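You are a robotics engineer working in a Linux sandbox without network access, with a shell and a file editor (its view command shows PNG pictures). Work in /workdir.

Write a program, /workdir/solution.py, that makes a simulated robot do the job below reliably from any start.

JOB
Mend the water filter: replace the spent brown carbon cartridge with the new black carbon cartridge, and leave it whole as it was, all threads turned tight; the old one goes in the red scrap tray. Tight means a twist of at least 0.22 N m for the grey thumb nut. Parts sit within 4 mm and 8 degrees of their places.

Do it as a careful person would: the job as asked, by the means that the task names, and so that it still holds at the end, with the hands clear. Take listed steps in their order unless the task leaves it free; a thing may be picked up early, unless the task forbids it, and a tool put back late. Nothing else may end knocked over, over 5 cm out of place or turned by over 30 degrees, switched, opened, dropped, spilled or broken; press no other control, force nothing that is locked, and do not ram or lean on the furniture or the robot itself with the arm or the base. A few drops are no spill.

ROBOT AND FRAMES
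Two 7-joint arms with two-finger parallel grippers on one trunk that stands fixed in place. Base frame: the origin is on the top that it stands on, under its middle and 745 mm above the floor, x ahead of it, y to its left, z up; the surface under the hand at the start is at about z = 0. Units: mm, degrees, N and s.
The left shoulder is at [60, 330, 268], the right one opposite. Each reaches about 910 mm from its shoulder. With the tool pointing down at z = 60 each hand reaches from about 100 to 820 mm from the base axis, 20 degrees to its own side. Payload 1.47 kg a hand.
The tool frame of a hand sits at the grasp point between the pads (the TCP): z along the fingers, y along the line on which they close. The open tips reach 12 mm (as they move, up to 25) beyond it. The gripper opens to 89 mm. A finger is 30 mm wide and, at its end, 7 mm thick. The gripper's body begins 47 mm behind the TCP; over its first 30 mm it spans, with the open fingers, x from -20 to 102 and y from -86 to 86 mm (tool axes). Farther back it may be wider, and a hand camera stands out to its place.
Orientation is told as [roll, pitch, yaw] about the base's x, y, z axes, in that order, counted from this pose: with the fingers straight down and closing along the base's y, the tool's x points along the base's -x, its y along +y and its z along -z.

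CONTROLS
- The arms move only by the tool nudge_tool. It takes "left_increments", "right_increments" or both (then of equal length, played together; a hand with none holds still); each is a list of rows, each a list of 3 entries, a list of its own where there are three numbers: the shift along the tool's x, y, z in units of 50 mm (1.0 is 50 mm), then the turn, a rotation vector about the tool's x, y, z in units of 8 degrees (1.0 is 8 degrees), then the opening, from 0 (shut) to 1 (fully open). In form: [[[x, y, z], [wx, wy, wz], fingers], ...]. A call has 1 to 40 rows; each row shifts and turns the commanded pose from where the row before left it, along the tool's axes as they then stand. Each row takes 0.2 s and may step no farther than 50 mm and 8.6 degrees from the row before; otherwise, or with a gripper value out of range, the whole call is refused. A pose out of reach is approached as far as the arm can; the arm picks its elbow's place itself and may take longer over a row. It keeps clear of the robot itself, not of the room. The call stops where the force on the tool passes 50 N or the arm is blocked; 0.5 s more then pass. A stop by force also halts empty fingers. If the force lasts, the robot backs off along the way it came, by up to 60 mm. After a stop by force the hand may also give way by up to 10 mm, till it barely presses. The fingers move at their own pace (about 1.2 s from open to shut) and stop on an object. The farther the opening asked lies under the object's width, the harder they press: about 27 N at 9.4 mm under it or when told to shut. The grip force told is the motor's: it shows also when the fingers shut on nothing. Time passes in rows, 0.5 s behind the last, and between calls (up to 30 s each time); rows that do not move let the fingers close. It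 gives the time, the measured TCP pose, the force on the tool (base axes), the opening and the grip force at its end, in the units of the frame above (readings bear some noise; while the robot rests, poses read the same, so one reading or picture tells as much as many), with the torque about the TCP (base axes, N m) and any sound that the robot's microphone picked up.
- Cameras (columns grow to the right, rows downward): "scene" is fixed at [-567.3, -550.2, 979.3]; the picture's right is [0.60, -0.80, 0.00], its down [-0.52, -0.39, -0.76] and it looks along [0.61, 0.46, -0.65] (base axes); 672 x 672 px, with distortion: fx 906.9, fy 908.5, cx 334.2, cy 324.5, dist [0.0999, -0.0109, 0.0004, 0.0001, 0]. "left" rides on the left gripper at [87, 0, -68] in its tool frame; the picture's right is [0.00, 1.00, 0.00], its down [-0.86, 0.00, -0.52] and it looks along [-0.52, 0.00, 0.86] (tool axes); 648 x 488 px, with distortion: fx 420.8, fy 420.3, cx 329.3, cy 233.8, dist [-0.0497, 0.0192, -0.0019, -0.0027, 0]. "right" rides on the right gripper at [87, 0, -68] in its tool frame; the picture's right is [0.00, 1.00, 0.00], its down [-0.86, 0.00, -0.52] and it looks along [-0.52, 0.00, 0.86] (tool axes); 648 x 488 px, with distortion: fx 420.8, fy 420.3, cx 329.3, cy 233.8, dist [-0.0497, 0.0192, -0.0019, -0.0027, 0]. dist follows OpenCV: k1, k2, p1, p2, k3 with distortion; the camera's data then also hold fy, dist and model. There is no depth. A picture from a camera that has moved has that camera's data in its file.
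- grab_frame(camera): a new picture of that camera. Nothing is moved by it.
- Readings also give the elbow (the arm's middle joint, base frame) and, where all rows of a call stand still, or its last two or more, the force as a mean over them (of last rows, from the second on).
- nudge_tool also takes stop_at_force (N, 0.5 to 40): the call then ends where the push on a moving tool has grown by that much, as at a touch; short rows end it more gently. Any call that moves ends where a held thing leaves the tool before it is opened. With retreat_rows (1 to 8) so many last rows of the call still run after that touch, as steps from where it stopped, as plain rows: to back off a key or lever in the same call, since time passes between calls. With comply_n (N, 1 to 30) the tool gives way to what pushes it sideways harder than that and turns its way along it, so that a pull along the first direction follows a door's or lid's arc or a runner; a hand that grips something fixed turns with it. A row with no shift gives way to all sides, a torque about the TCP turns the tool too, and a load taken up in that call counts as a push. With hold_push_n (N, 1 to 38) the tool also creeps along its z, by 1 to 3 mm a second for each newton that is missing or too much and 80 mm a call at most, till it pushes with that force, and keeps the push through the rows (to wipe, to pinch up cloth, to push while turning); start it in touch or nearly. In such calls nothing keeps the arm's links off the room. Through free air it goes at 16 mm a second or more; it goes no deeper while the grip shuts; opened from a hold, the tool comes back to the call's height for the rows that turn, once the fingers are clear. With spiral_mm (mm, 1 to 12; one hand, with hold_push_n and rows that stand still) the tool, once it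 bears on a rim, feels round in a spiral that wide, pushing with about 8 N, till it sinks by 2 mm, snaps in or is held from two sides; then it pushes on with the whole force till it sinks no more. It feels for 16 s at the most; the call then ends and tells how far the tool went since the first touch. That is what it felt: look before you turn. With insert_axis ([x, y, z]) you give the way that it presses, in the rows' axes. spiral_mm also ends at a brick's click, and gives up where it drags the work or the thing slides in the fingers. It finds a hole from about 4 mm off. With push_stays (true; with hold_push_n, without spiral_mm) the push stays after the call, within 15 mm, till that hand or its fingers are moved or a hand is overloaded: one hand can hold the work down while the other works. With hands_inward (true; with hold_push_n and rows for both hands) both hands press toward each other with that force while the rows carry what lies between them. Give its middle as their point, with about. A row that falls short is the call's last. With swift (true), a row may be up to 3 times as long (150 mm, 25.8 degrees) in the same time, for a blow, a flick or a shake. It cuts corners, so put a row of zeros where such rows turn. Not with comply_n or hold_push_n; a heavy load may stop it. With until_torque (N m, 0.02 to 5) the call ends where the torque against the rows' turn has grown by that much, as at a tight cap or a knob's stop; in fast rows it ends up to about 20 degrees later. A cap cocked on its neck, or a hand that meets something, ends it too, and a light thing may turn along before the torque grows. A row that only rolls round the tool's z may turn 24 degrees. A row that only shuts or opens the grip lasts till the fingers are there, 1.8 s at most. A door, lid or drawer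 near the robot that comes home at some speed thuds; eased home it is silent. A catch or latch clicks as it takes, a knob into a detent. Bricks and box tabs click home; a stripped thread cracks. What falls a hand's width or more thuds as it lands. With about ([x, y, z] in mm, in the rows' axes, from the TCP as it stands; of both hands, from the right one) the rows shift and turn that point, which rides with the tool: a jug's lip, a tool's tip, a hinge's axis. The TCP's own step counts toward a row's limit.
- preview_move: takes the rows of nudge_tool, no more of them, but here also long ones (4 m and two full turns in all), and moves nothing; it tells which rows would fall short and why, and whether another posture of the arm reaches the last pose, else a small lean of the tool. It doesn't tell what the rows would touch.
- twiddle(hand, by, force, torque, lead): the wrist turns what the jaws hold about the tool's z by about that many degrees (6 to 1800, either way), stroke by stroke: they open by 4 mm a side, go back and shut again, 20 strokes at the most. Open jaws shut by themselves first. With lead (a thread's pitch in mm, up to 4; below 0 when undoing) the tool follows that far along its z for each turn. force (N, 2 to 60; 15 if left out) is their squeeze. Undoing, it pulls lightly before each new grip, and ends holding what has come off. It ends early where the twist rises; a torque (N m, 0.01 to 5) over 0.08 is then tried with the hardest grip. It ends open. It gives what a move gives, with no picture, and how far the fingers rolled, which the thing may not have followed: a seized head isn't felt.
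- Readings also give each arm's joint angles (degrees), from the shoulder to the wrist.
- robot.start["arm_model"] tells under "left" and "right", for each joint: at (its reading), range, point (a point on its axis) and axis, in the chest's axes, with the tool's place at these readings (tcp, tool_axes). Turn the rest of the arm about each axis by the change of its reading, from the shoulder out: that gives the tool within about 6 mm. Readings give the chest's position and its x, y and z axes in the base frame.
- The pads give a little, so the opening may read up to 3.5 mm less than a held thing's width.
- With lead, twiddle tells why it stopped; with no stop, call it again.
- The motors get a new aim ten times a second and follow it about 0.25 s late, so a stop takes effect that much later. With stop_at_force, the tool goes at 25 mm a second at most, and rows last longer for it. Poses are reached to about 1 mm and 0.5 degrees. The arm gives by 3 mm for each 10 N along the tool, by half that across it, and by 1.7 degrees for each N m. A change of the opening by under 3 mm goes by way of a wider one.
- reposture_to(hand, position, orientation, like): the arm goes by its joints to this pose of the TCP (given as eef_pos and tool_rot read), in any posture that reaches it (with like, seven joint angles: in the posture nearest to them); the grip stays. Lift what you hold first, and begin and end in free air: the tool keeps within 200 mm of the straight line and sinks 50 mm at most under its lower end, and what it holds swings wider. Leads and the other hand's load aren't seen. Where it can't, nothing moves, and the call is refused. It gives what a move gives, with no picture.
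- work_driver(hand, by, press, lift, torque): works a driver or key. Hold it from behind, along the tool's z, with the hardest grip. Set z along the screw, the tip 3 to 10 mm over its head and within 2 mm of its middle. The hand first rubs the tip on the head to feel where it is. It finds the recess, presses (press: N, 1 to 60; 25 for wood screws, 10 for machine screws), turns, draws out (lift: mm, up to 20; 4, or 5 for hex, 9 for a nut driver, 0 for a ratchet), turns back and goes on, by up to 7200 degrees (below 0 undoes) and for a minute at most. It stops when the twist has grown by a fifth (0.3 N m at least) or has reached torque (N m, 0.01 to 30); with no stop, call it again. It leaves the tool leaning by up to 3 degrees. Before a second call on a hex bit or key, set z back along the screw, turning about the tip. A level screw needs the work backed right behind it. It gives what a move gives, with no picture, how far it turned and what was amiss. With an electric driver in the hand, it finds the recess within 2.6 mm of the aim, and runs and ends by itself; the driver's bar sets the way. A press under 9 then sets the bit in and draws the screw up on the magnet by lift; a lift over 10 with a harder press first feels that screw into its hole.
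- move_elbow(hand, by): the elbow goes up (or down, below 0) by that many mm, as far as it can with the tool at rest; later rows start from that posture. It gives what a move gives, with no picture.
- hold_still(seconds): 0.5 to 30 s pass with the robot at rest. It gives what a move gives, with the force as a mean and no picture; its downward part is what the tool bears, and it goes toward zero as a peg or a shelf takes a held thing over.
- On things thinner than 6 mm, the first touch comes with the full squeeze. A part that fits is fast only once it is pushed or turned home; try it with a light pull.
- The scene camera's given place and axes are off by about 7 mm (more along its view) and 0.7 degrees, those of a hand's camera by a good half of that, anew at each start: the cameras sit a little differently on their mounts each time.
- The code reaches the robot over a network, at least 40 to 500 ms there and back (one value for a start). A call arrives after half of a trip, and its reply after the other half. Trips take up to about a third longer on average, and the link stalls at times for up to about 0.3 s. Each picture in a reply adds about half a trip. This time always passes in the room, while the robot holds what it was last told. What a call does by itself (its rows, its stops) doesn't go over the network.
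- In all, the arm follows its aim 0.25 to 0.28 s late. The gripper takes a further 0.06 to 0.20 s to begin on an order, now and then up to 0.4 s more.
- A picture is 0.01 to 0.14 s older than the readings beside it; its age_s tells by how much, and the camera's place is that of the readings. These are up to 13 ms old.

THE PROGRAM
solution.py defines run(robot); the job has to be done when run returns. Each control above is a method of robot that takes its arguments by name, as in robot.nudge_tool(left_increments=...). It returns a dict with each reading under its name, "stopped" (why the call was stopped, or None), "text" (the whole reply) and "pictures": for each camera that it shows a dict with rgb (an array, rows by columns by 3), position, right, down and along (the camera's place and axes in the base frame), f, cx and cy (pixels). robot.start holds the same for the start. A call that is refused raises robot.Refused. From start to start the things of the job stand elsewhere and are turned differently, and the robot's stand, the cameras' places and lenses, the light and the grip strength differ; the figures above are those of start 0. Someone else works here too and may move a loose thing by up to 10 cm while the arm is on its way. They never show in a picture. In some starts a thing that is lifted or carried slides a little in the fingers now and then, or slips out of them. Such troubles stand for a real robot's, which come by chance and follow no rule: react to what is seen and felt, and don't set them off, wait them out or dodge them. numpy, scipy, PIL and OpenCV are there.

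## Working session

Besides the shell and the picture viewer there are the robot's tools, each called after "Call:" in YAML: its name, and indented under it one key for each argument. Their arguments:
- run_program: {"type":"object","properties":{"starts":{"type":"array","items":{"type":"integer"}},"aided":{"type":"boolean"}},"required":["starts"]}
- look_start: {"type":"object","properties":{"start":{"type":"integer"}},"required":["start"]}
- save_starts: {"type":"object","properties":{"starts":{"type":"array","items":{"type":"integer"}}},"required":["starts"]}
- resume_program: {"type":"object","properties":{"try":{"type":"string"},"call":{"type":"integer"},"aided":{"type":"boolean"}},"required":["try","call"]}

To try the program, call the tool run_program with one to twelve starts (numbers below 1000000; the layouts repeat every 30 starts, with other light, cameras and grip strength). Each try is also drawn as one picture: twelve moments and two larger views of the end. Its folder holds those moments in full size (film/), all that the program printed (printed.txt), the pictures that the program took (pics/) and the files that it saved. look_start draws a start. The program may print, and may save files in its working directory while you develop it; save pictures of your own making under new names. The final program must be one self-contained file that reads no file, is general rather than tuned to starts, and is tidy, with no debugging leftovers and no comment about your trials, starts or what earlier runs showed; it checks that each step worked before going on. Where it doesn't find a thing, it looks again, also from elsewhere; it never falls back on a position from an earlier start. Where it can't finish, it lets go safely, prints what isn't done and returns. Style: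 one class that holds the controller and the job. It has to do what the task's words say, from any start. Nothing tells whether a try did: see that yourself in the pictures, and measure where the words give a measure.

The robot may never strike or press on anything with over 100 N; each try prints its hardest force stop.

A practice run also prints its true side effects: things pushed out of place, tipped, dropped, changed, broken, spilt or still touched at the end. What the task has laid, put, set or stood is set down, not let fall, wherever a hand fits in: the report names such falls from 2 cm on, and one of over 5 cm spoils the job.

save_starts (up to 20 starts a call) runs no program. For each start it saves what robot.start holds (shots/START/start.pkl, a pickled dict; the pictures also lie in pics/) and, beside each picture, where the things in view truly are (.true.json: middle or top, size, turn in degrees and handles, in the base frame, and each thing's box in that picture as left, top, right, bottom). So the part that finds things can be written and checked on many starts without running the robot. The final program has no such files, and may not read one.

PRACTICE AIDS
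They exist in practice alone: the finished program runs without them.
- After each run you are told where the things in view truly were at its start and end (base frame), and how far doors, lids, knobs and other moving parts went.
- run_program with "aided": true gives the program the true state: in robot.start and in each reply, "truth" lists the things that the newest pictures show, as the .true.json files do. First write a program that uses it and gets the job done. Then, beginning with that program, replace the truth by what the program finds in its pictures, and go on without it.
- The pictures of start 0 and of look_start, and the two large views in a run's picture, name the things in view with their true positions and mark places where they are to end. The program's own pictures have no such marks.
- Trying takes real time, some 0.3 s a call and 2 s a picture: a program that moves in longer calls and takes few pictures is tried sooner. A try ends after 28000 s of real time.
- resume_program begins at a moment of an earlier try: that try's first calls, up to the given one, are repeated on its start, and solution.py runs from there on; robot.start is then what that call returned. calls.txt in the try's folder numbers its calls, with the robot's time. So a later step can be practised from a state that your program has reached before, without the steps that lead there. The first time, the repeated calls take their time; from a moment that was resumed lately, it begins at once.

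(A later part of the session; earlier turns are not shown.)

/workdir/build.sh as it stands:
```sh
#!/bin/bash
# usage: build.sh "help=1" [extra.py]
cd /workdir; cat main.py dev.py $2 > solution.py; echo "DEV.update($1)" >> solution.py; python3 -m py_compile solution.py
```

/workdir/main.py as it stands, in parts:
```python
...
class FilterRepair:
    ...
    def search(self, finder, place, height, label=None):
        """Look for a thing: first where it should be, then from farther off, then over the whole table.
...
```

Call:
run_program:
  starts: [132,133,134,135,136,137,138,139,140,141,142,143]

```text
start 132: the program ran to its end; ended at 692 s after 402 calls; force stops 0; side effects: none; picture: runs/033_start132/film.png
truly, at the start (base frame, mm): water filter base middle [215.0, -22.0, 91.0], turned -116.0 degrees; blue mineral cartridge middle [205.0, -17.0, 47.0], turned -116.0 degrees; new black carbon cartridge middle [32.0, -159.0, 15.0], turned -152.0 degrees; orange spacer disc middle [205.0, -17.0, 98.0], turned -116.0 degrees; white pleated cartridge middle [205.0, -17.0, 119.0], turned -116.0 degrees; clear filter housing middle [205.0, -17.0, 94.0], turned -116.0 degrees; grey thumb nut middle [205.0, -17.0, 163.0], turned -116.0 degrees; yellow end cap middle [205.0, -17.0, 180.0], turned -116.0 degrees; spent brown carbon cartridge middle [205.0, -17.0, 77.0], turned -116.0 degrees; purifier scrap top [263.0, 234.0, 4.0], turned -91.0 degrees; water filter leaflet middle [474.0, 68.0, 133.0], turned -98.0 degrees; red scrap tray middle [263.0, 234.0, 6.0], turned -91.0 degrees; green tray middle [229.0, -243.0, 6.0], turned -89.0 degrees
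truly, at the end (base frame, mm): water filter base middle [215.0, -22.0, 91.0], turned -116.0 degrees; blue mineral cartridge middle [205.0, -17.0, 47.0], turned -116.0 degrees; new black carbon cartridge middle [205.0, -16.0, 77.0], turned -66.0 degrees; orange spacer disc middle [205.0, -16.0, 98.0], turned -116.0 degrees; white pleated cartridge middle [205.0, -17.0, 119.0], turned -117.0 degrees; clear filter housing middle [205.0, -16.0, 94.0], turned -120.0 degrees; grey thumb nut middle [205.0, -17.0, 163.0], turned -126.0 degrees; yellow end cap middle [205.0, -17.0, 180.0], turned -128.0 degrees; spent brown carbon cartridge middle [265.0, 235.0, 19.0], turned 89.0 degrees; purifier scrap top [263.0, 234.0, 4.0], turned -91.0 degrees; water filter leaflet middle [474.0, 68.0, 133.0], turned -98.0 degrees; green tray middle [229.0, -243.0, 6.0], turned -89.0 degrees; red scrap tray middle [263.0, 234.0, 6.0], turned -91.0 degrees
The filter is mended.

start 133: the program ran to its end; ended at 645 s after 435 calls; force stops 0; side effects: none; picture: runs/033_start133/film.png
truly, at the start (base frame, mm): water filter base middle [175.0, 54.0, 91.0], turned -125.0 degrees; blue mineral cartridge middle [166.0, 60.0, 47.0], turned -125.0 degrees; new black carbon cartridge middle [25.0, -198.0, 15.0], turned 137.0 degrees; orange spacer disc middle [166.0, 60.0, 98.0], turned -125.0 degrees; white pleated cartridge middle [166.0, 60.0, 119.0], turned -125.0 degrees; clear filter housing middle [166.0, 60.0, 94.0], turned -125.0 degrees; grey thumb nut middle [166.0, 60.0, 163.0], turned -125.0 degrees; yellow end cap middle [166.0, 60.0, 180.0], turned -125.0 degrees; spent brown carbon cartridge middle [166.0, 60.0, 77.0], turned -125.0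 degrees; water filter leaflet middle [438.0, 119.0, 133.0], turned -84.0 degrees; red scrap tray middle [213.0, 261.0, 6.0], turned -81.0 degrees; green tray middle [224.0, -144.0, 6.0], turned -97.0 degrees
truly, at the end (base frame, mm): water filter base middle [175.0, 54.0, 91.0], turned -125.0 degrees; blue mineral cartridge middle [166.0, 60.0, 47.0], turned -124.0 degrees; new black carbon cartridge middle [166.0, 61.0, 77.0], turned 147.0 degrees; orange spacer disc middle [167.0, 61.0, 98.0], turned -120.0 degrees; white pleated cartridge middle [166.0, 61.0, 119.0], turned -79.0 degrees; clear filter housing middle [166.0, 61.0, 94.0], turned -119.0 degrees; grey thumb nut middle [166.0, 60.0, 163.0], turned -137.0 degrees; yellow end cap middle [166.0, 60.0, 180.0], turned -124.0 degrees; water filter leaflet middle [438.0, 119.0, 133.0], turned -84.0 degrees; red scrap tray middle [213.0, 261.0, 6.0], turned -81.0 degrees; green tray middle [224.0, -144.0, 6.0], turned -97.0 degrees
the housing slipped out of the fingers
The filter is mended.

start 134: the program ran to its end; ended at 647 s after 434 calls; force stops 0; side effects: none; picture: runs/033_start134/film.png
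truly, at the start (base frame, mm): water filter base middle [199.0, 3.0, 91.0], turned -153.0 degrees; blue mineral cartridge middle [193.0, 14.0, 47.0], turned -153.0 degrees; new black carbon cartridge middle [78.0, -227.0, 15.0], turned -164.0 degrees; orange spacer disc middle [193.0, 14.0, 98.0], turned -153.0 degrees; white pleated cartridge middle [193.0, 14.0, 119.0], turned -153.0 degrees; clear filter housing middle [193.0, 14.0, 94.0], turned -153.0 degrees; grey thumb nut middle [193.0, 14.0, 163.0], turned -153.0 degrees; yellow end cap middle [193.0, 14.0, 180.0], turned -153.0 degrees; spent brown carbon cartridge middle [193.0, 14.0, 77.0], turned -153.0 degrees; purifier scrap top [266.0, 205.0, 4.0], turned -92.0 degrees; green tray middle [281.0, -259.0, 6.0], turned -80.0 degrees; water filter leaflet middle [465.0, 68.0, 133.0], turned -89.0 degrees; red scrap tray middle [266.0, 205.0, 6.0], turned -92.0 degrees
truly, at the end (base frame, mm): water filter base middle [199.0, -1.0, 91.0], turned -159.0 degrees; blue mineral cartridge middle [195.0, 9.0, 47.0], turned -159.0 degrees; new black carbon cartridge middle [195.0, 9.0, 77.0], turned 179.0 degrees; orange spacer disc middle [196.0, 9.0, 98.0], turned -155.0 degrees; white pleated cartridge middle [195.0, 8.0, 119.0], turned -160.0 degrees; clear filter housing middle [196.0, 9.0, 94.0], turned -160.0 degrees; grey thumb nut middle [195.0, 9.0, 163.0], turned 93.0 degrees; yellow end cap middle [195.0, 9.0, 180.0], turned -147.0 degrees; spent brown carbon cartridge middle [267.0, 203.0, 19.0], turned 67.0 degrees; purifier scrap top [266.0, 205.0, 4.0], turned -92.0 degrees; water filter leaflet middle [465.0, 68.0, 133.0], turned -89.0 degrees; red scrap tray middle [266.0, 205.0, 6.0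], turned -92.0 degrees; green tray middle [281.0, -259.0, 6.0], turned -80.0 degrees
The filter is mended.

start 135: the program ran to its end; ended at 554 s after 395 calls; force stops 0; side effects: none; picture: runs/033_start135/film.png
truly, at the start (base frame, mm): water filter base middle [217.0, -63.0, 91.0], turned -126.0 degrees; blue mineral cartridge middle [208.0, -56.0, 47.0], turned -126.0 degrees; new black carbon cartridge middle [257.0, -311.0, 19.0], turned 55.0 degrees; orange spacer disc middle [208.0, -56.0, 98.0], turned -126.0 degrees; white pleated cartridge middle [208.0, -56.0, 119.0], turned -126.0 degrees; clear filter housing middle [208.0, -56.0, 94.0], turned -126.0 degrees; grey thumb nut middle [208.0, -56.0, 163.0], turned -126.0 degrees; yellow end cap middle [208.0, -56.0, 180.0], turned -126.0 degrees; spent brown carbon cartridge middle [208.0, -56.0, 77.0], turned -126.0 degrees; purifier scrap top [265.0, 156.0, 4.0], turned -94.0 degrees; water filter leaflet middle [485.0, 29.0, 133.0], turned -100.0 degrees; red scrap tray middle [265.0, 156.0, 6.0], turned -94.0 degrees; green tray middle [257.0, -311.0, 6.0], turned -125.0 degrees
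truly, at the end (base frame, mm): water filter base middle [217.0, -63.0, 91.0], turned -126.0 degrees; blue mineral cartridge middle [208.0, -56.0, 47.0], turned -126.0 degrees; new black carbon cartridge middle [208.0, -55.0, 77.0], turned 141.0 degrees; orange spacer disc middle [208.0, -56.0, 98.0], turned -116.0 degrees; white pleated cartridge middle [208.0, -55.0, 119.0], turned -126.0 degrees; clear filter housing middle [208.0, -55.0, 94.0], turned -127.0 degrees; grey thumb nut middle [208.0, -56.0, 163.0], turned -143.0 degrees; yellow end cap middle [208.0, -56.0, 180.0], turned -127.0 degrees; spent brown carbon cartridge middle [266.0, 155.0, 19.0], turned 179.0 degrees; purifier scrap top [265.0, 156.0, 4.0], turned -94.0 degrees; water filter leaflet middle [485.0, 29.0, 133.0], turned -100.0 degrees; red scrap tray middle [265.0, 156.0, 6.0], turned -94.0 degrees; green tray middle [257.0, -311.0, 6.0], turned -125.0 degrees
The filter is mended.

start 136: the program ran to its end; ended at 636 s after 435 calls; force stops 0; side effects: none; picture: runs/033_start136/film.png
truly, at the start (base frame, mm): water filter base middle [210.0, -47.0, 91.0], turned -86.0 degrees; blue mineral cartridge middle [199.0, -48.0, 47.0], turned -86.0 degrees; new black carbon cartridge middle [110.0, -174.0, 15.0], turned -96.0 degrees; orange spacer disc middle [199.0, -48.0, 98.0], turned -86.0 degrees; white pleated cartridge middle [199.0, -48.0, 119.0], turned -86.0 degrees; clear filter housing middle [199.0, -48.0, 94.0], turned -86.0 degrees; grey thumb nut middle [199.0, -48.0, 163.0], turned -86.0 degrees; yellow end cap middle [199.0, -48.0, 180.0], turned -86.0 degrees; spent brown carbon cartridge middle [199.0, -48.0, 77.0], turned -86.0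 degrees; purifier scrap top [265.0, 222.0, 4.0], turned -91.0 degrees; water filter leaflet middle [475.0, 10.0, 133.0], turned -94.0 degrees; green tray middle [276.0, -230.0, 6.0], turned -96.0 degrees; red scrap tray middle [265.0, 222.0, 6.0], turned -91.0 degrees
truly, at the end (base frame, mm): water filter base middle [210.0, -48.0, 91.0], turned -86.0 degrees; blue mineral cartridge middle [198.0, -49.0, 47.0], turned -86.0 degrees; new black carbon cartridge middle [198.0, -49.0, 77.0], turned 22.0 degrees; orange spacer disc middle [198.0, -48.0, 98.0], turned -90.0 degrees; white pleated cartridge middle [198.0, -49.0, 119.0], turned 38.0 degrees; clear filter housing middle [199.0, -49.0, 94.0], turned -79.0 degrees; grey thumb nut middle [198.0, -48.0, 163.0], turned -97.0 degrees; yellow end cap middle [198.0, -48.0, 180.0], turned -72.0 degrees; spent brown carbon cartridge middle [263.0, 220.0, 19.0], turned 100.0 degrees; purifier scrap top [265.0, 222.0, 4.0], turned -91.0 degrees; green tray middle [276.0, -230.0, 6.0], turned -96.0 degrees; water filter leaflet middle [475.0, 10.0, 133.0], turned -94.0 degrees; red scrap tray middle [265.0, 222.0, 6.0], turned -91.0 degrees
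The filter is mended.

start 137: the program ran to its end; ended at 955 s after 591 calls; force stops 0; side effects: none; picture: runs/033_start137/film.png
truly, at the start (base frame, mm): water filter base middle [170.0, -38.0, 91.0], turned -63.0 degrees; blue mineral cartridge middle [160.0, -43.0, 47.0], turned -63.0 degrees; new black carbon cartridge middle [48.0, -216.0, 15.0], turned 135.0 degrees; orange spacer disc middle [160.0, -43.0, 98.0], turned -63.0 degrees; white pleated cartridge middle [160.0, -43.0, 119.0], turned -63.0 degrees; clear filter housing middle [160.0, -43.0, 94.0], turned -63.0 degrees; grey thumb nut middle [160.0, -43.0, 163.0], turned -63.0 degrees; yellow end cap middle [160.0, -43.0, 180.0], turned -63.0 degrees; spent brown carbon cartridge middle [160.0, -43.0, 77.0], turned -63.0 degrees; purifier scrap top [220.0, 228.0, 4.0], turned -92.0 degrees; water filter leaflet middle [407.0, 21.0, 133.0], turned -88.0 degrees; green tray middle [219.0, -265.0, 6.0], turned -89.0 degrees
truly, at the end (base frame, mm): water filter base middle [170.0, -38.0, 91.0], turned -63.0 degrees; blue mineral cartridge middle [160.0, -44.0, 47.0], turned -63.0 degrees; new black carbon cartridge middle [160.0, -43.0, 77.0], turned 70.0 degrees; white pleated cartridge middle [160.0, -44.0, 119.0], turned -64.0 degrees; clear filter housing middle [160.0, -43.0, 94.0], turned -63.0 degrees; grey thumb nut middle [160.0, -43.0, 163.0], turned -143.0 degrees; yellow end cap middle [160.0, -43.0, 180.0], turned -64.0 degrees; spent brown carbon cartridge middle [221.0, 227.0, 19.0], turned 123.0 degrees; purifier scrap top [220.0, 228.0, 4.0], turned -92.0 degrees; water filter leaflet middle [407.0, 21.0, 133.0], turned -88.0 degrees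; green tray middle [219.0, -265.0, 6.0], turned -89.0 degrees; red scrap tray middle [220.0, 228.0, 6.0], turned -92.0 degrees
The filter is mended.

start 138: the program ran to its end; ended at 627 s after 415 calls; force stops 0; side effects: none; picture: runs/033_start138/film.png
truly, at the start (base frame, mm): water filter base middle [196.0, -6.0, 91.0], turned -53.0 degrees; blue mineral cartridge middle [187.0, -13.0, 47.0], turned -53.0 degrees; new black carbon cartridge middle [48.0, -196.0, 15.0], turned 140.0 degrees; orange spacer disc middle [187.0, -13.0, 98.0], turned -53.0 degrees; white pleated cartridge middle [187.0, -13.0, 119.0], turned -53.0 degrees; clear filter housing middle [187.0, -13.0, 94.0], turned -53.0 degrees; grey thumb nut middle [187.0, -13.0, 163.0], turned -53.0 degrees; yellow end cap middle [187.0, -13.0, 180.0], turned -53.0 degrees; spent brown carbon cartridge middle [187.0, -13.0, 77.0], turned -53.0 degrees; purifier scrap top [214.0, 219.0, 4.0], turned -107.0 degrees; water filter leaflet middle [439.0, 86.0, 133.0], turned -92.0 degrees; red scrap tray middle [214.0, 219.0, 6.0], turned -107.0 degrees; green tray middle [228.0, -217.0, 6.0], turned -104.0 degrees
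truly, at the end (base frame, mm): water filter base middle [195.0, -6.0, 91.0], turned -53.0 degrees; blue mineral cartridge middle [186.0, -13.0, 47.0], turned -53.0 degrees; new black carbon cartridge middle [187.0, -13.0, 77.0], turned 24.0 degrees; orange spacer disc middle [187.0, -13.0, 98.0], turned -53.0 degrees; white pleated cartridge middle [187.0, -13.0, 119.0], turned -46.0 degrees; clear filter housing middle [187.0, -13.0, 94.0], turned -53.0 degrees; grey thumb nut middle [186.0, -13.0, 163.0], turned -52.0 degrees; yellow end cap middle [186.0, -13.0, 180.0], turned -53.0 degrees; spent brown carbon cartridge middle [195.0, 219.0, 19.0], turned -124.0 degrees; purifier scrap top [214.0, 219.0, 4.0], turned -107.0 degrees; water filter leaflet middle [439.0, 86.0, 133.0], turned -92.0 degrees; green tray middle [228.0, -217.0, 6.0], turned -104.0 degrees; red scrap tray middle [214.0, 219.0, 6.0], turned -107.0 degrees
The filter is mended.

start 139: the program ran to its end; ended at 639 s after 450 calls; force stops 0; side effects: none; picture: runs/033_start139/film.png
truly, at the start (base frame, mm): water filter base middle [194.0, -16.0, 91.0], turned -124.0 degrees; blue mineral cartridge middle [184.0, -10.0, 47.0], turned -124.0 degrees; new black carbon cartridge middle [121.0, -193.0, 15.0], turned 151.0 degrees; clear filter housing middle [184.0, -10.0, 94.0], turned -124.0 degrees; grey thumb nut middle [184.0, -10.0, 163.0], turned -124.0 degrees; yellow end cap middle [184.0, -10.0, 180.0], turned -124.0 degrees; spent brown carbon cartridge middle [184.0, -10.0, 77.0], turned -124.0 degrees; purifier scrap top [261.0, 190.0, 4.0], turned -90.0 degrees; water filter leaflet middle [469.0, -10.0, 133.0], turned -82.0 degrees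; red scrap tray middle [261.0, 190.0, 6.0], turned -90.0 degrees; green tray middle [261.0, -250.0, 6.0], turned -90.0 degrees
truly, at the end (base frame, mm): water filter base middle [194.0, -16.0, 91.0], turned -124.0 degrees; blue mineral cartridge middle [184.0, -10.0, 47.0], turned -124.0 degrees; new black carbon cartridge middle [184.0, -10.0, 77.0], turned -136.0 degrees; clear filter housing middle [185.0, -9.0, 94.0], turned -127.0 degrees; grey thumb nut middle [184.0, -10.0, 163.0], turned -138.0 degrees; yellow end cap middle [184.0, -10.0, 180.0], turned -125.0 degrees; spent brown carbon cartridge middle [259.0, 190.0, 19.0], turned -3.0 degrees; purifier scrap top [261.0, 190.0, 4.0], turned -90.0 degrees; water filter leaflet middle [469.0, -10.0, 133.0], turned -82.0 degrees; red scrap tray middle [261.0, 190.0, 6.0], turned -90.0 degrees; green tray middle [261.0, -250.0, 6.0], turned -90.0 degrees
The filter is mended.

start 140: the program ran to its end; ended at 627 s after 422 calls; force stops 0; side effects: none; picture: runs/033_start140/film.png
truly, at the start (base frame, mm): water filter base middle [221.0, -34.0, 91.0], turned -104.0 degrees; blue mineral cartridge middle [210.0, -31.0, 47.0], turned -104.0 degrees; new black carbon cartridge middle [283.0, -229.0, 19.0], turned 99.0 degrees; orange spacer disc middle [210.0, -31.0, 98.0], turned -104.0 degrees; white pleated cartridge middle [210.0, -31.0, 119.0], turned -104.0 degrees; clear filter housing middle [210.0, -31.0, 94.0], turned -104.0 degrees; grey thumb nut middle [210.0, -31.0, 163.0], turned -104.0 degrees; yellow end cap middle [210.0, -31.0, 180.0], turned -104.0 degrees; spent brown carbon cartridge middle [210.0, -31.0, 77.0], turned -104.0 degrees; purifier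 scrap top [270.0, 169.0, 4.0], turned -91.0 degrees; water filter leaflet middle [492.0, -5.0, 133.0], turned -98.0 degrees; red scrap tray middle [270.0, 169.0, 6.0], turned -91.0 degrees; green tray middle [262.0, -236.0, 6.0], turned -93.0 degrees
truly, at the end (base frame, mm): water filter base middle [221.0, -34.0, 91.0], turned -104.0 degrees; blue mineral cartridge middle [210.0, -31.0, 47.0], turned -104.0 degrees; new black carbon cartridge middle [210.0, -31.0, 77.0], turned -74.0 degrees; orange spacer disc middle [210.0, -31.0, 98.0], turned -93.0 degrees; clear filter housing middle [211.0, -31.0, 94.0], turned -103.0 degrees; grey thumb nut middle [210.0, -32.0, 163.0], turned -116.0 degrees; yellow end cap middle [210.0, -32.0, 180.0], turned -103.0 degrees; spent brown carbon cartridge middle [268.0, 172.0, 19.0], turned 180.0 degrees; purifier scrap top [270.0, 169.0, 4.0], turned -91.0 degrees; water filter leaflet middle [492.0, -5.0, 133.0], turned -98.0 degrees; red scrap tray middle [270.0, 169.0, 6.0], turned -91.0 degrees; green tray middle [262.0, -236.0, 6.0], turned -93.0 degrees
The filter is mended.

start 141: the program ran to its end; ended at 576 s after 419 calls; force stops 0; side effects: none; picture: runs/033_start141/film.png
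truly, at the start (base frame, mm): water filter base middle [194.0, -36.0, 91.0], turned -50.0 degrees; blue mineral cartridge middle [185.0, -43.0, 47.0], turned -50.0 degrees; new black carbon cartridge middle [207.0, -243.0, 19.0], turned 122.0 degrees; clear filter housing middle [185.0, -43.0, 94.0], turned -50.0 degrees; grey thumb nut middle [185.0, -43.0, 163.0], turned -50.0 degrees; yellow end cap middle [185.0, -43.0, 180.0], turned -50.0 degrees; spent brown carbon cartridge middle [185.0, -43.0, 77.0], turned -50.0 degrees; purifier scrap top [261.0, 220.0, 4.0], turned -104.0 degrees; water filter leaflet middle [479.0, -12.0, 133.0], turned -91.0 degrees; red scrap tray middle [261.0, 220.0, 6.0], turned -104.0 degrees; green tray middle [231.0, -232.0, 6.0], turned -91.0 degrees
truly, at the end (base frame, mm): water filter base middle [194.0, -36.0, 91.0], turned -50.0 degrees; blue mineral cartridge middle [185.0, -43.0, 47.0], turned -50.0 degrees; new black carbon cartridge middle [185.0, -44.0, 77.0], turned -62.0 degrees; orange spacer disc middle [185.0, -44.0, 98.0], turned -43.0 degrees; clear filter housing middle [185.0, -43.0, 94.0], turned -51.0 degrees; grey thumb nut middle [185.0, -43.0, 163.0], turned -60.0 degrees; yellow end cap middle [185.0, -43.0, 180.0], turned -50.0 degrees; spent brown carbon cartridge middle [261.0, 217.0, 19.0], turned 45.0 degrees; purifier scrap top [261.0, 220.0, 4.0], turned -104.0 degrees; green tray middle [231.0, -232.0, 6.0], turned -91.0 degrees; water filter leaflet middle [479.0, -12.0, 133.0], turned -91.0 degrees; red scrap tray middle [261.0, 220.0, 6.0], turned -104.0 degrees
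The filter is mended.

start 142: the program ran to its end; ended at 173 s after 124 calls; force stops 0; side effects: none; picture: runs/033_start142/film.png
truly, at the start (base frame, mm): water filter base middle [193.0, -45.0, 91.0], turned -52.0 degrees; blue mineral cartridge middle [184.0, -52.0, 47.0], turned -52.0 degrees; new black carbon cartridge middle [121.0, -240.0, 15.0], turned 5.0 degrees; orange spacer disc middle [184.0, -52.0, 98.0], turned -52.0 degrees; clear filter housing middle [184.0, -52.0, 94.0], turned -52.0 degrees; grey thumb nut middle [184.0, -52.0, 163.0], turned -52.0 degrees; yellow end cap middle [184.0, -52.0, 180.0], turned -52.0 degrees; spent brown carbon cartridge middle [184.0, -52.0, 77.0], turned -52.0 degrees; purifier scrap top [266.0, 243.0, 4.0], turned -93.0 degrees; water filter leaflet middle [463.0, -29.0, 133.0], turned -94.0 degrees; green tray middle [263.0, -245.0, 6.0], turned -86.0 degrees; red scrap tray middle [266.0, 243.0, 6.0], turned -93.0 degrees
truly, at the end (base frame, mm): water filter base middle [193.0, -45.0, 91.0], turned -52.0 degrees; blue mineral cartridge middle [184.0, -52.0, 47.0], turned -52.0 degrees; new black carbon cartridge middle [121.0, -240.0, 15.0], turned 5.0 degrees; orange spacer disc middle [184.0, -52.0, 98.0], turned -52.0 degrees; clear filter housing middle [184.0, -52.0, 94.0], turned -52.0 degrees; grey thumb nut middle [169.0, 73.0, 7.0], turned -35.0 degrees; yellow end cap middle [264.0, 40.0, 8.0], turned -56.0 degrees; spent brown carbon cartridge middle [184.0, -52.0, 77.0], turned -52.0 degrees; purifier scrap top [266.0, 243.0, 4.0], turned -93.0 degrees; red scrap tray middle [266.0, 243.0, 6.0], turned -93.0 degrees; water filter leaflet middle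 [463.0, -29.0, 133.0], turned -94.0 degrees; green tray middle [263.0, -245.0, 6.0], turned -86.0 degrees
Stopped: the thumb nut does not come free. Not done: take off the thumb nut; take off the housing; take off the white cartridge; take off the orange spacer; put the brown cartridge in the red tray; fit the black cartridge; fit the orange spacer; fit the white cartridge; fit the housing; fit the thumb nut; fit the end cap.

start 143: the program ran to its end; ended at 815 s after 484 calls; force stops 0; side effects: none; picture: runs/033_start143/film.png
truly, at the start (base frame, mm): water filter base middle [214.0, 41.0, 91.0], turned -58.0 degrees; blue mineral cartridge middle [204.0, 35.0, 47.0], turned -58.0 degrees; new black carbon cartridge middle [21.0, -150.0, 15.0], turned 174.0 degrees; orange spacer disc middle [204.0, 35.0, 98.0], turned -58.0 degrees; white pleated cartridge middle [204.0, 35.0, 119.0], turned -58.0 degrees; clear filter housing middle [204.0, 35.0, 94.0], turned -58.0 degrees; grey thumb nut middle [204.0, 35.0, 163.0], turned -58.0 degrees; yellow end cap middle [204.0, 35.0, 180.0], turned -58.0 degrees; spent brown carbon cartridge middle [204.0, 35.0, 77.0], turned -58.0 degrees; purifier scrap top [262.0, 233.0, 4.0], turned -98.0 degrees; water filter leaflet middle [492.0, 105.0, 133.0], turned -88.0 degrees; red scrap tray middle [262.0, 233.0, 6.0], turned -98.0 degrees
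truly, at the end (base frame, mm): water filter base middle [212.0, 42.0, 91.0], turned -56.0 degrees; blue mineral cartridge middle [203.0, 35.0, 47.0], turned -56.0 degrees; new black carbon cartridge middle [203.0, 36.0, 77.0], turned 141.0 degrees; orange spacer disc middle [204.0, 35.0, 98.0], turned -56.0 degrees; white pleated cartridge middle [203.0, 36.0, 119.0], turned -56.0 degrees; clear filter housing middle [203.0, 36.0, 94.0], turned -80.0 degrees; grey thumb nut middle [203.0, 35.0, 163.0], turned -81.0 degrees; yellow end cap middle [203.0, 35.0, 180.0], turned -37.0 degrees; spent brown carbon cartridge middle [261.0, 232.0, 19.0], turned 96.0 degrees; purifier scrap top [262.0, 233.0, 4.0], turned -98.0 degrees; red scrap tray middle [262.0, 233.0, 6.0], turned -98.0 degrees; green tray middle [275.0, -169.0, 6.0], turned -82.0 degrees; water filter leaflet middle [492.0, 105.0, 133.0], turned -88.0 degrees
The filter is mended.
```

```bash
cd /workdir && ls runs/033_start142 && head -c 600 runs/033_start142/calls.txt && tail -40 runs/033_start142/calls.txt | cut -c1-260; cat runs/033_start142/printed.txt
```

```text
calls.txt
film
film.png
pics
printed.txt
solution.py
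1 2.2 s nudge_tool
2 4.7 s reposture_to
3 6.3 s reposture_to
4 8.2 s reposture_to
5 9.0 s nudge_tool
6 9.8 s nudge_tool
7 9.9 s grab_frame
8 11.5 s nudge_tool
9 12.3 s nudge_tool
10 12.3 s grab_frame
11 14.6 s nudge_tool
12 15.3 s nudge_tool
13 15.4 s grab_frame
14 15.9 s preview_move
15 18.2 s nudge_tool
16 19.0 s nudge_tool
17 19.1 s grab_frame
18 19.3 s preview_move
19 21.1 s nudge_tool
20 21.8 s nudge_tool
21 21.9 s grab_frame
22 22.1 s preview_move
23 25.3 s nudge_tool
24 26.6 s move_elbow
25 27.4 s nudge_tool
26 27.5 s grab_frame
27 27.6 s preview_move
28 30.2 s nudge_tool
29 31.0 s nudg85 99.1 s nudge_tool
86 100.7 s nudge_tool
87 103.7 s nudge_tool
88 105.0 s nudge_tool
89 108.0 s nudge_tool
90 110.0 s nudge_tool
91 113.0 s nudge_tool
92 114.2 s nudge_tool
93 117.1 s nudge_tool
94 118.8 s nudge_tool
95 121.7 s nudge_tool
96 122.9 s nudge_tool
97 125.9 s nudge_tool
98 127.5 s nudge_tool
99 130.5 s nudge_tool
100 131.8 s nudge_tool
101 134.8 s nudge_tool
102 136.1 s nudge_tool
103 139.1 s nudge_tool
104 140.4 s nudge_tool
105 143.4 s nudge_tool
106 145.0 s nudge_tool
107 148.0 s nudge_tool
108 149.3 s nudge_tool
109 152.3 s nudge_tool
110 153.6 s nudge_tool
111 154.8 s nudge_tool
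112 155.7 s nudge_tool
113 157.0 s nudge_tool
114 158.9 s move_elbow
115 159.0 s preview_move
116 163.8 s nudge_tool
117 164.5 s nudge_tool
118 164.6 s grab_frame
119 165.6 s nudge_tool
120 167.2 s nudge_tool
121 168.4 s nudge_tool
122 169.9 s nudge_tool
123 171.3 s nudge_tool
124 172.7 s nudge_tool
Stopped: the thumb nut does not come free. Not done: take off the thumb nut; take off the housing; take off the white cartridge; take off the orange spacer; put the brown cartridge in the red tray; fit the black cartridge; fit the orange spacer; fit the white cartridge; fit the housing; fit the thumb nut; fit the end cap.
```

View /workdir/runs/033_start142/film.png

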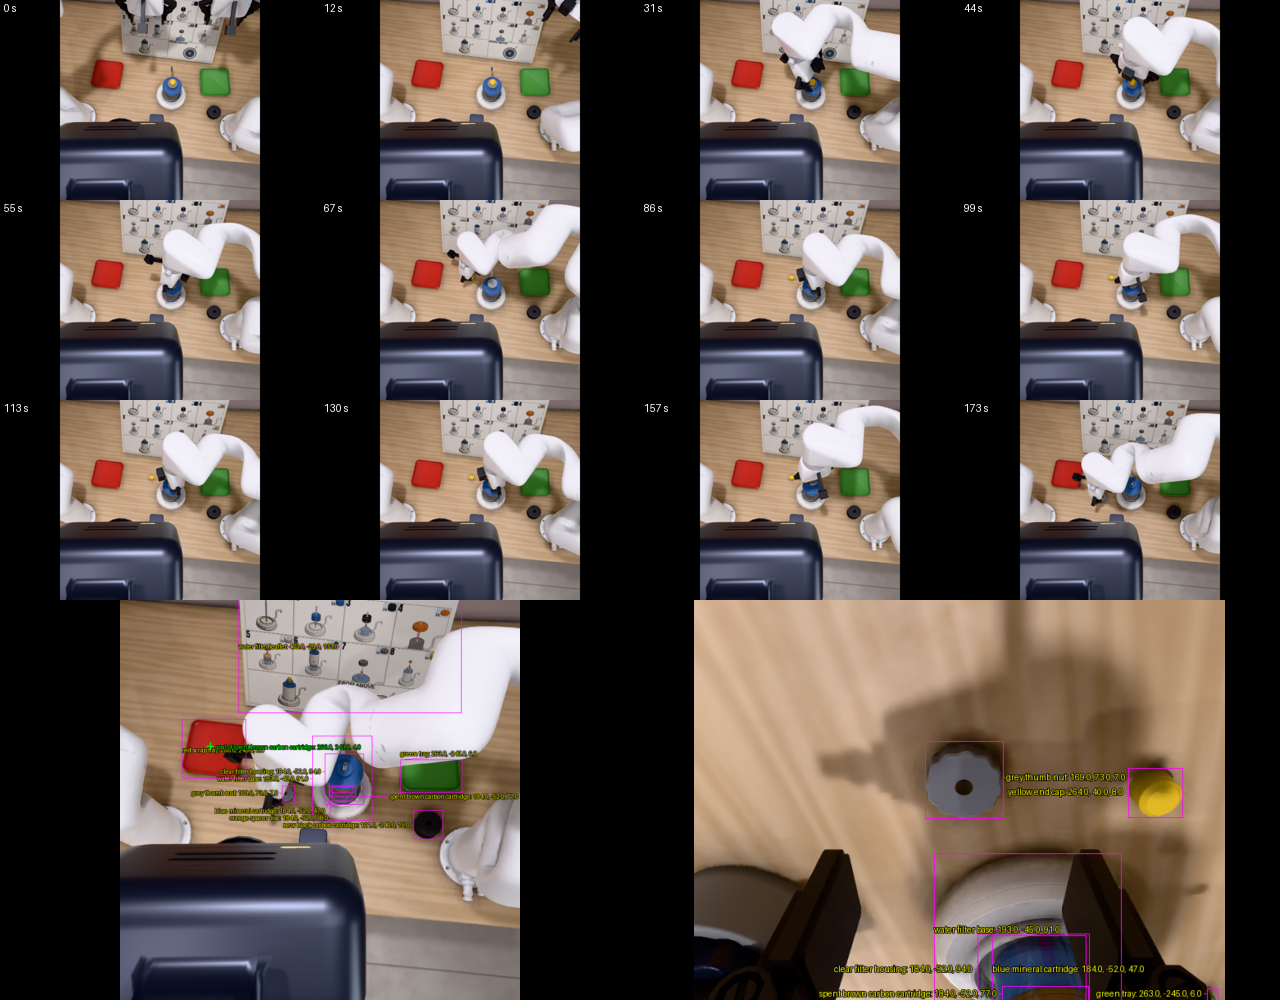

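```bash
cd /workdir && ./build.sh "until=2"
```

```text
(no output)
```

Call:
run_program:
  starts: [142]
  aided: true

```text
start 142: the program ran to its end; ended at 168 s after 123 calls; force stops 0; side effects: none; picture: runs/034_start142/film.png
truly, at the start (base frame, mm): water filter base middle [193.0, -45.0, 91.0], turned -52.0 degrees; blue mineral cartridge middle [184.0, -52.0, 47.0], turned -52.0 degrees; new black carbon cartridge middle [121.0, -240.0, 15.0], turned 5.0 degrees; orange spacer disc middle [184.0, -52.0, 98.0], turned -52.0 degrees; clear filter housing middle [184.0, -52.0, 94.0], turned -52.0 degrees; grey thumb nut middle [184.0, -52.0, 163.0], turned -52.0 degrees; yellow end cap middle [184.0, -52.0, 180.0], turned -52.0 degrees; spent brown carbon cartridge middle [184.0, -52.0, 77.0], turned -52.0 degrees; purifier scrap top [266.0, 243.0, 4.0], turned -93.0 degrees; water filter leaflet middle [463.0, -29.0, 133.0], turned -94.0 degrees; green tray middle [263.0, -245.0, 6.0], turned -86.0 degrees; red scrap tray middle [266.0, 243.0, 6.0], turned -93.0 degrees
truly, at the end (base frame, mm): water filter base middle [193.0, -45.0, 91.0], turned -52.0 degrees; blue mineral cartridge middle [184.0, -52.0, 47.0], turned -52.0 degrees; new black carbon cartridge middle [121.0, -240.0, 15.0], turned 5.0 degrees; orange spacer disc middle [184.0, -52.0, 98.0], turned -52.0 degrees; clear filter housing middle [184.0, -52.0, 94.0], turned -52.0 degrees; grey thumb nut middle [168.0, 73.0, 7.0], turned -39.0 degrees; yellow end cap middle [264.0, 40.0, 8.0], turned -57.0 degrees; spent brown carbon cartridge middle [184.0, -52.0, 77.0], turned -52.0 degrees; purifier scrap top [266.0, 243.0, 4.0], turned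 -93.0 degrees; red scrap tray middle [266.0, 243.0, 6.0], turned -93.0 degrees; water filter leaflet middle [463.0, -29.0, 133.0], turned -94.0 degrees; green tray middle [263.0, -245.0, 6.0], turned -86.0 degrees
Stopped: dev stop. Not done: take off the thumb nut; take off the housing; take off the white cartridge; take off the orange spacer; put the brown cartridge in the red tray; fit the black cartridge; fit the orange spacer; fit the white cartridge; fit the housing; fit the thumb nut; fit the end cap.
```

```bash
cd /workdir && cp main.py solution.py; tail -32 runs/034_start142/log.txt | cut -c1-330
```

```text
92 t=112/169 nudge right_i=1 p[183.8, -51.5, 188.2] r[0, 0, 111] F[4.1, 1.1, -0.3] T-0.02 w38.0 q[38, -34, 26, 151, 16, 61, 121] e536 
93 t=115/176 nudge right_i=12 p[184.4, -52.0, 189.1] r[0, 0, 21] F[2.8, 1.2, 0.4] T-0.05 w38.0 q[92, -34, -25, 151, -16, 61, -122] e538 
94 t=116/178 nudge right_i=1 p[183.4, -52.0, 189.1] r[0, 0, 21] F[0.0, 0.2, -0.9] T0.02 w48.8 q[92, -34, -24, 152, -15, 61, -122] e538 
95 t=119/179 nudge right_i=12 p[184.1, -52.1, 188.8] r[0, 0, 111] F[0.2, -0.7, 0.0] T0.04 w48.8 q[38, -34, 26, 151, 17, 61, 121] e538 
96 t=120/181 nudge right_i=1 p[183.9, -52.0, 189.1] r[0, 0, 111] F[0.7, -0.6, -0.4] T0.01 w37.2 q[38, -34, 26, 152, 17, 61, 121] e535 
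97 t=123/188 nudge right_i=12 p[183.7, -52.1, 190.1] r[0, 0, 21] F[2.8, 0.9, 0.8] T-0.02 w37.2 q[93, -34, -25, 151, -16, 61, -121] e537 
98 t=124/190 nudge right_i=1 p[182.7, -52.3, 190.3] r[0, 0, 21] F[-0.2, 0.5, 0.4] T0.0 w49.0 q[93, -34, -25, 152, -16, 61, -122] e537 
99 t=127/191 nudge right_i=12 p[183.1, -53.0, 189.5] r[0, 0, 111] F[0.8, 0.5, -0.2] T0.02 w49.0 q[38, -34, 26, 152, 17, 61, 121] e538 
100 t=129/194 nudge right_i=1 p[184.2, -52.5, 190.0] r[0, 0, 111] F[3.1, 0.2, 0.1] T0.02 w37.6 q[38, -34, 26, 152, 16, 61, 120] e536 
101 t=132/202 nudge right_i=12 p[183.1, -52.8, 190.9] r[0, 0, 21] F[1.6, 3.8, -3.0] T-0.03 w37.6 q[93, -35, -25, 152, -16, 61, -121] e530 
102 t=133/204 nudge right_i=1 p[183.3, -52.7, 190.8] r[0, 0, 21] F[0.5, -0.5, -0.5] T-0.04 w48.9 q[93, -35, -25, 152, -16, 61, -121] e530 
103 t=136/206 nudge right_i=12 p[182.7, -53.2, 191.5] r[0, 0, 111] F[-0.4, -0.2, 0.1] T-0.02 w48.9 q[38, -35, 26, 152, 17, 62, 121] e533 
104 t=138/209 nudge right_i=1 p[183.9, -53.0, 192.6] r[0, 0, 111] F[3.4, 1.7, -0.3] T0.01 w37.7 q[38, -35, 26, 151, 17, 62, 121] e533 
105 t=140/215 nudge right_i=12 p[183.0, -52.5, 193.5] r[0, 0, 21] F[-0.2, -0.7, 2.7] T-0.07 w37.7 q[93, -34, -24, 151, -15, 62, -122] e539 
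106 t=142/217 nudge right_i=1 p[183.0, -52.5, 192.2] r[0, 0, 21] F[0.2, 0.6, -0.4] T0.0 w48.8 q[92, -34, -24, 151, -15, 62, -122] e539 
107 t=145/219 nudge right_i=12 p[183.2, -52.2, 192.2] r[0, 0, 111] F[1.2, -0.3, -0.5] T0.01 w48.8 q[38, -35, 26, 151, 17, 62, 121] e535 
108 t=146/221 nudge right_i=1 p[184.0, -52.2, 192.4] r[0, 0, 111] F[1.3, 1.0, 0.4] T-0.02 w37.7 q[38, -35, 26, 151, 17, 62, 121] e536 
109 t=149/229 nudge right_i=12 p[183.2, -52.0, 193.7] r[0, 0, 21] F[0.4, -0.8, -0.1] T-0.01 w37.7 q[93, -35, -25, 151, -16, 62, -121] e537 
110 t=150/231 nudge right_i=3 p[183.3, -52.1, 193.6] r[0, 0, 21] F[0.4, 1.0, -0.2] T-0.03 w37.7 q[93, -35, -25, 151, -16, 62, -121] e537 
111 t=151/234 nudge right_i=3 p[183.6, -52.5, 196.4] r[0, 0, 21] F[-0.7, -0.7, 0.1] T0.03 w37.7 q[93, -35, -25, 151, -16, 62, -121] e535 
112 t=152/236 nudge right_i=1 p[183.6, -52.4, 194.2] r[0, 0, 21] F[0.2, 0.7, -0.2] T-0.01 w37.7 q[93, -35, -25, 151, -16, 62, -121] e537 
113 t=154/239 nudge right_i=4 p[183.2, -52.9, 227.1] r[0, 0, 21] F[0.1, -0.2, -0.7] T0.02 w37.7 q[93, -37, -23, 147, -15, 68, -121] e531 
115 t=159/244 nudge right_i=21 p[168.3, 71.0, 69.7] r[0, 0, -105] F[-0.4, 0.0, 0.4] T0.0 w37.7 q[78, 6, -3, 140, 0, 35, 0] e555 
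116 t=160/245 nudge right_i=1 p[168.3, 71.0, 69.8] r[0, 0, -105] F[-0.1, 0.0, -0.1] T0.0 w37.7 q[78, 6, -3, 140, 0, 35, 0] e555 
117 photo
  HOLD nut prior [168.3  70.8  39.6] fit [168.3  70.8  39.6] true [168.  71.  40.] tilt 0 lean 0.2
118 t=161/247 nudge right_i=2 p[168.9, 72.1, 47.2] r[0, 0, -105] F[0.9, -0.7, -0.7] T0.0 w37.7 q[82, 9, -7, 140, 2, 31, -2] e549 
119 t=163/249 nudge right_i=6 stop_at=4.0 p[168.4, 72.6, 29.3] r[0, 0, -105] F[1.0, 0.3, 1.0] T-0.01 w37.7 q[82, 12, -6, 140, 3, 28, -2] e542 stopped in row 6 (right hand): the force on the tool changed by as much as was asked; the commanded pose now lies on the row's line, as far along as the tool got
120 t=164/250 nudge right_i=1 p[168.4, 72.6, 29.2] r[0, 0, -105] F[0.0, -0.8, -0.3] T0.0 w55.7 q[82, 12, -6, 140, 3, 28, -2] e542 
121 t=165/251 nudge right_i=3 p[168.4, 71.9, 61.3] r[0, 0, -105] F[-0.1, -0.2, 0.2] T0.02 w55.7 q[82, 7, -6, 140, 1, 33, -1] e551 
122 t=166/252 nudge right_i=1 p[168.4, 71.9, 61.3] r[0, 0, -105] F[0.1, 0.6, 0.1] T-0.04 w73.6 q[82, 7, -6, 140, 1, 33, -1] e551 
123 t=168/252 nudge right_i=4 p[167.3, 70.0, 89.4] r[0, 0, -105] F[0.5, 0.7, 0.0] T-0.01 w73.6 q[81, 3, -6, 139, 0, 38, 0] e556 
```

```bash
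cd /workdir && cat > solution.py <<'EOF'
def run(robot):
    print("\n".join(l for l in robot.start["text"].split("\n") if not l.startswith(("left", "chest"))))
EOF
grep -n "nudge right_i=12 \|nudge right_i=1 " runs/034_start142/log.txt | sed -n 10,24p | cut -c1-120
```

```text
32:38 t=40/46 nudge right_i=1 p[184.4, -56.2, 244.8] r[0, 0, 124] F[-0.1, 0.1, 0.4] T0.01 w88.8 q[41, -37, 20, 145, 12, 
42:42 t=44/52 nudge right_i=1 p[184.4, -51.1, 250.0] r[0, 0, 156] F[0.0, 0.1, 0.1] T-0.02 w88.8 q[48, -35, 15, 143, 9, 7
46:46 t=49/57 nudge right_i=1 p[184.8, -51.4, 261.4] r[0, 0, -114] F[0.1, 1.1, 0.3] T0.01 w69.9 q[69, -34, -2, 142, -1, 
50:49 t=51/60 nudge right_i=1 p[184.0, -51.9, 222.4] r[0, 0, -114] F[0.8, -0.7, 0.7] T-0.01 w40.2 q[68, -33, -2, 148, -1
52:51 t=53/62 nudge right_i=1 p[184.1, -51.6, 200.0] r[0, 0, -114] F[-0.3, 0.0, -0.3] T0.03 w40.2 q[68, -32, -2, 151, -1
53:52 t=55/65 nudge right_i=1 p[184.1, -51.5, 199.9] r[0, 0, -114] F[-0.2, 0.4, -0.2] T-0.01 w21.7 q[68, -32, -2, 151, -
56:56 t=60/73 nudge right_i=1 p[261.8, 41.7, 68.0] r[0, 0, -119] F[0.1, 0.4, 0.1] T-0.02 w21.7 q[64, 7, -2, 138, 1, 34, 
61:60 t=64/79 nudge right_i=1 p[264.6, 40.2, 27.7] r[0, 0, -119] F[0.2, 0.8, 0.0] T0.01 w40.1 q[66, 13, -5, 139, 3, 28, 
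65:64 t=70/83 nudge right_i=1 p[184.9, -52.2, 251.7] r[0, 0, -114] F[0.3, 0.2, 0.5] T0.0 w88.7 q[66, -34, 0, 144, 0, 70,
69:68 t=72/87 nudge right_i=1 p[183.6, -52.6, 244.9] r[0, 0, -114] F[-0.3, -0.4, -0.4] T0.0 w70.0 q[66, -34, 0, 145, 0, 
73:71 t=74/89 nudge right_i=1 p[183.9, -51.0, 203.3] r[0, 0, -114] F[0.6, -0.7, 0.6] T0.02 w55.9 q[66, -32, 0, 150, 0, 6
74:72 t=75/90 nudge right_i=1 p[182.8, -51.3, 203.6] r[0, 0, -114] F[-0.4, 0.4, -0.3] T-0.02 w55.9 q[66, -32, 1, 150, 0,
76:74 t=78/94 nudge right_i=1 p[183.7, -52.4, 183.6] r[0, 0, -114] F[2.0, -0.9, 0.4] T0.0 w37.8 q[65, -30, 1, 153, 0, 58
78:78 t=81/107 nudge right_i=1 p[184.1, -52.0, 184.0] r[0, 0, 21] F[-0.4, 0.1, 0.4] T0.01 w49.0 q[93, -34, -25, 152, -16
79:79 t=84/109 nudge right_i=12 p[182.6, -52.4, 184.2] r[0, 0, 111] F[0.4, 0.6, 0.3] T0.02 w49.0 q[38, -34, 27, 152, 17,
```

Call:
resume_program:
  try: "033_start142"
  call: 113

```text
start 142: the program ran to its end; ended at 157 s after 0 calls; force stops 0; side effects: purifier nut is still touched; picture: runs/035_start142/film.png
truly, at the start (base frame, mm): water filter base middle [193.0, -45.0, 91.0], turned -52.0 degrees; blue mineral cartridge middle [184.0, -52.0, 47.0], turned -52.0 degrees; new black carbon cartridge middle [121.0, -240.0, 15.0], turned 5.0 degrees; orange spacer disc middle [184.0, -52.0, 98.0], turned -52.0 degrees; clear filter housing middle [184.0, -52.0, 94.0], turned -52.0 degrees; grey thumb nut middle [184.0, -52.0, 163.0], turned -52.0 degrees; yellow end cap middle [184.0, -52.0, 180.0], turned -52.0 degrees; spent brown carbon cartridge middle [184.0, -52.0, 77.0], turned -52.0 degrees; purifier scrap top [266.0, 243.0, 4.0], turned -93.0 degrees; water filter leaflet middle [463.0, -29.0,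 133.0], turned -94.0 degrees; green tray middle [263.0, -245.0, 6.0], turned -86.0 degrees; red scrap tray middle [266.0, 243.0, 6.0], turned -93.0 degrees
truly, at the end (base frame, mm): water filter base middle [193.0, -45.0, 91.0], turned -52.0 degrees; blue mineral cartridge middle [184.0, -52.0, 47.0], turned -52.0 degrees; new black carbon cartridge middle [121.0, -240.0, 15.0], turned 5.0 degrees; orange spacer disc middle [184.0, -52.0, 98.0], turned -52.0 degrees; clear filter housing middle [184.0, -52.0, 94.0], turned -52.0 degrees; grey thumb nut middle [183.0, -52.0, 205.0], turned 86.0 degrees; yellow end cap middle [264.0, 40.0, 8.0], turned -56.0 degrees; spent brown carbon cartridge middle [184.0, -52.0, 77.0], turned -52.0 degrees; purifier scrap top [266.0, 243.0, 4.0], turned -93.0 degrees; green tray middle [263.0, -245.0, 6.0], turned -86.0 degrees; water filter leaflet middle [463.0, -29.0, 133.0], turned -94.0 degrees; red scrap tray middle [266.0, 243.0, 6.0], turned -93.0 degrees
clock: 157.0
right_eef_pos: [183.4, -51.2, 227.7]
right_tool_rot: [-0.1, -0.1, 21.1]
right_ft_force: [-1.1, 0.4, 0.1]
right_ft_torque: [0.02, 0.01, 0.0]
right_gripper_width: 37.7
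right_grip_force: 27.9
right_joint angles: [106.9, -40.5, -34.2, 145.8, -22.8, 71.0, -113.6]
right_elbow: [135.3, -474.8, 518.9]
right joints allow a turn about the tool's z of: [360.0, -110.0]
```

Call:
resume_program:
  try: "033_start142"
  call: 112

```text
start 142: the program ran to its end; ended at 156 s after 0 calls; force stops 0; side effects: purifier nut is still touched; picture: runs/036_start142/film.png
truly, at the start (base frame, mm): water filter base middle [193.0, -45.0, 91.0], turned -52.0 degrees; blue mineral cartridge middle [184.0, -52.0, 47.0], turned -52.0 degrees; new black carbon cartridge middle [121.0, -240.0, 15.0], turned 5.0 degrees; orange spacer disc middle [184.0, -52.0, 98.0], turned -52.0 degrees; clear filter housing middle [184.0, -52.0, 94.0], turned -52.0 degrees; grey thumb nut middle [184.0, -52.0, 163.0], turned -52.0 degrees; yellow end cap middle [184.0, -52.0, 180.0], turned -52.0 degrees; spent brown carbon cartridge middle [184.0, -52.0, 77.0], turned -52.0 degrees; purifier scrap top [266.0, 243.0, 4.0], turned -93.0 degrees; water filter leaflet middle [463.0, -29.0, 133.0], turned -94.0 degrees; green tray middle [263.0, -245.0, 6.0], turned -86.0 degrees; red scrap tray middle [266.0, 243.0, 6.0], turned -93.0 degrees
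truly, at the end (base frame, mm): water filter base middle [193.0, -45.0, 91.0], turned -52.0 degrees; blue mineral cartridge middle [184.0, -52.0, 47.0], turned -52.0 degrees; new black carbon cartridge middle [121.0, -240.0, 15.0], turned 5.0 degrees; orange spacer disc middle [184.0, -52.0, 98.0], turned -52.0 degrees; white pleated cartridge middle [184.0, -52.0, 119.0], turned -52.0 degrees; clear filter housing middle [184.0, -52.0, 94.0], turned -52.0 degrees; grey thumb nut middle [183.0, -52.0, 173.0], turned 86.0 degrees; yellow end cap middle [264.0, 40.0, 8.0], turned -56.0 degrees; spent brown carbon cartridge middle [184.0, -52.0, 77.0], turned -52.0 degrees; purifier scrap top [266.0, 243.0, 4.0], turned -93.0 degrees; green tray middle [263.0, -245.0, 6.0], turned -86.0 degrees; water filter leaflet middle [463.0, -29.0, 133.0], turned -94.0 degrees; red scrap tray middle [266.0, 243.0, 6.0], turned -93.0 degrees
clock: 155.7
right_eef_pos: [184.0, -51.3, 195.3]
right_tool_rot: [-0.2, -0.2, 21.2]
right_ft_force: [1.7, -0.6, 1.1]
right_ft_torque: [0.0, -0.05, 0.0]
right_gripper_width: 37.7
right_grip_force: 27.9
right_joint angles: [107.1, -38.9, -36.8, 149.9, -24.8, 65.3, -113.4]
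right_elbow: [136.3, -468.8, 521.9]
right joints allow a turn about the tool's z of: [360.0, -100.0]
```

```bash
cd /workdir && cp main.py solution.py
```

```text
(no output)
```

```bash
cd /workdir && cat > t19.py <<'EOF'
import glob,re,sys,numpy as np
for f in sorted(glob.glob(sys.argv[1]+'/log.txt')):
    step=None; Z={}
    for l in open(f):
        if l.startswith('=== STEP'): step=int(l.split()[2])
        m=re.search(r' nudge right_i=1 p\[(.*?)\] r.* w3[678]\.',l)
        if m and step in (1,10):
            p=np.array(m.group(1).split(','),float)
            if 175<p[2]<202: Z.setdefault(step,[]).append(p)
    print(f[5:-8],*['| step %d n=%d z %.1f -> %.1f dxy %s'%(k,len(z),z[0][2],z[-1][2],(z[-1]-z[0])[:2].round(1)) for k,z in Z.items()], re.findall(r'(?:twidd.*?p\[.*?, .*?, )(.*?)\]',open(f).read()))
EOF
python3 t19.py 'runs/032*'
```

```text
032_start121 | step 1 n=10 z 183.5 -> 193.4 dxy [-0.1 -0.7] | step 10 n=8 z 190.7 -> 182.5 dxy [0.2 0. ] ['182.1']
032_start122 | step 1 n=10 z 183.7 -> 193.4 dxy [-0.1 -0.4] | step 10 n=8 z 191.4 -> 183.8 dxy [-0.2 -0.2] ['183.1']
032_start123 | step 1 n=10 z 183.8 -> 193.9 dxy [0.1 0.6] | step 10 n=8 z 190.6 -> 182.0 dxy [-0.1  0.3] ['181.4']
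032_start124 | step 1 n=10 z 183.1 -> 193.0 dxy [ 0.  -0.1] | step 10 n=8 z 190.9 -> 182.2 dxy [-0.5  0. ] ['181.6']
032_start125 | step 1 n=10 z 183.1 -> 194.0 dxy [ 0.1 -0.5] | step 10 n=8 z 193.9 -> 184.6 dxy [0.2 0. ] ['183.7']
032_start126 | step 1 n=10 z 183.5 -> 193.8 dxy [0.3 0. ] | step 10 n=8 z 190.9 -> 182.7 dxy [-0.6 -0.2] ['182.1']
032_start127 | step 1 n=10 z 183.7 -> 192.5 dxy [0.  0.1] | step 10 n=10 z 192.2 -> 184.3 dxy [ 1.4 -1.2] ['184.1']
032_start128 | step 1 n=10 z 183.6 -> 193.8 dxy [0.4 0. ] | step 10 n=8 z 190.6 -> 182.4 dxy [1.1 0.5] ['181.7']
032_start129 | step 1 n=10 z 183.8 -> 194.7 dxy [-0.4 -1.4] | step 10 n=9 z 198.5 -> 183.1 dxy [ 0.1 -0.5] ['182.6']
032_start130 []
032_start131 | step 1 n=10 z 183.7 -> 194.3 dxy [-0.6 -0.7] | step 10 n=8 z 190.5 -> 181.2 dxy [-0.5 -0.8] ['180.5']
032_start18 | step 1 n=10 z 183.6 -> 193.2 dxy [ 0.2 -0.1] | step 10 n=8 z 190.2 -> 181.4 dxy [-0.6 -0.1] ['180.9']
```

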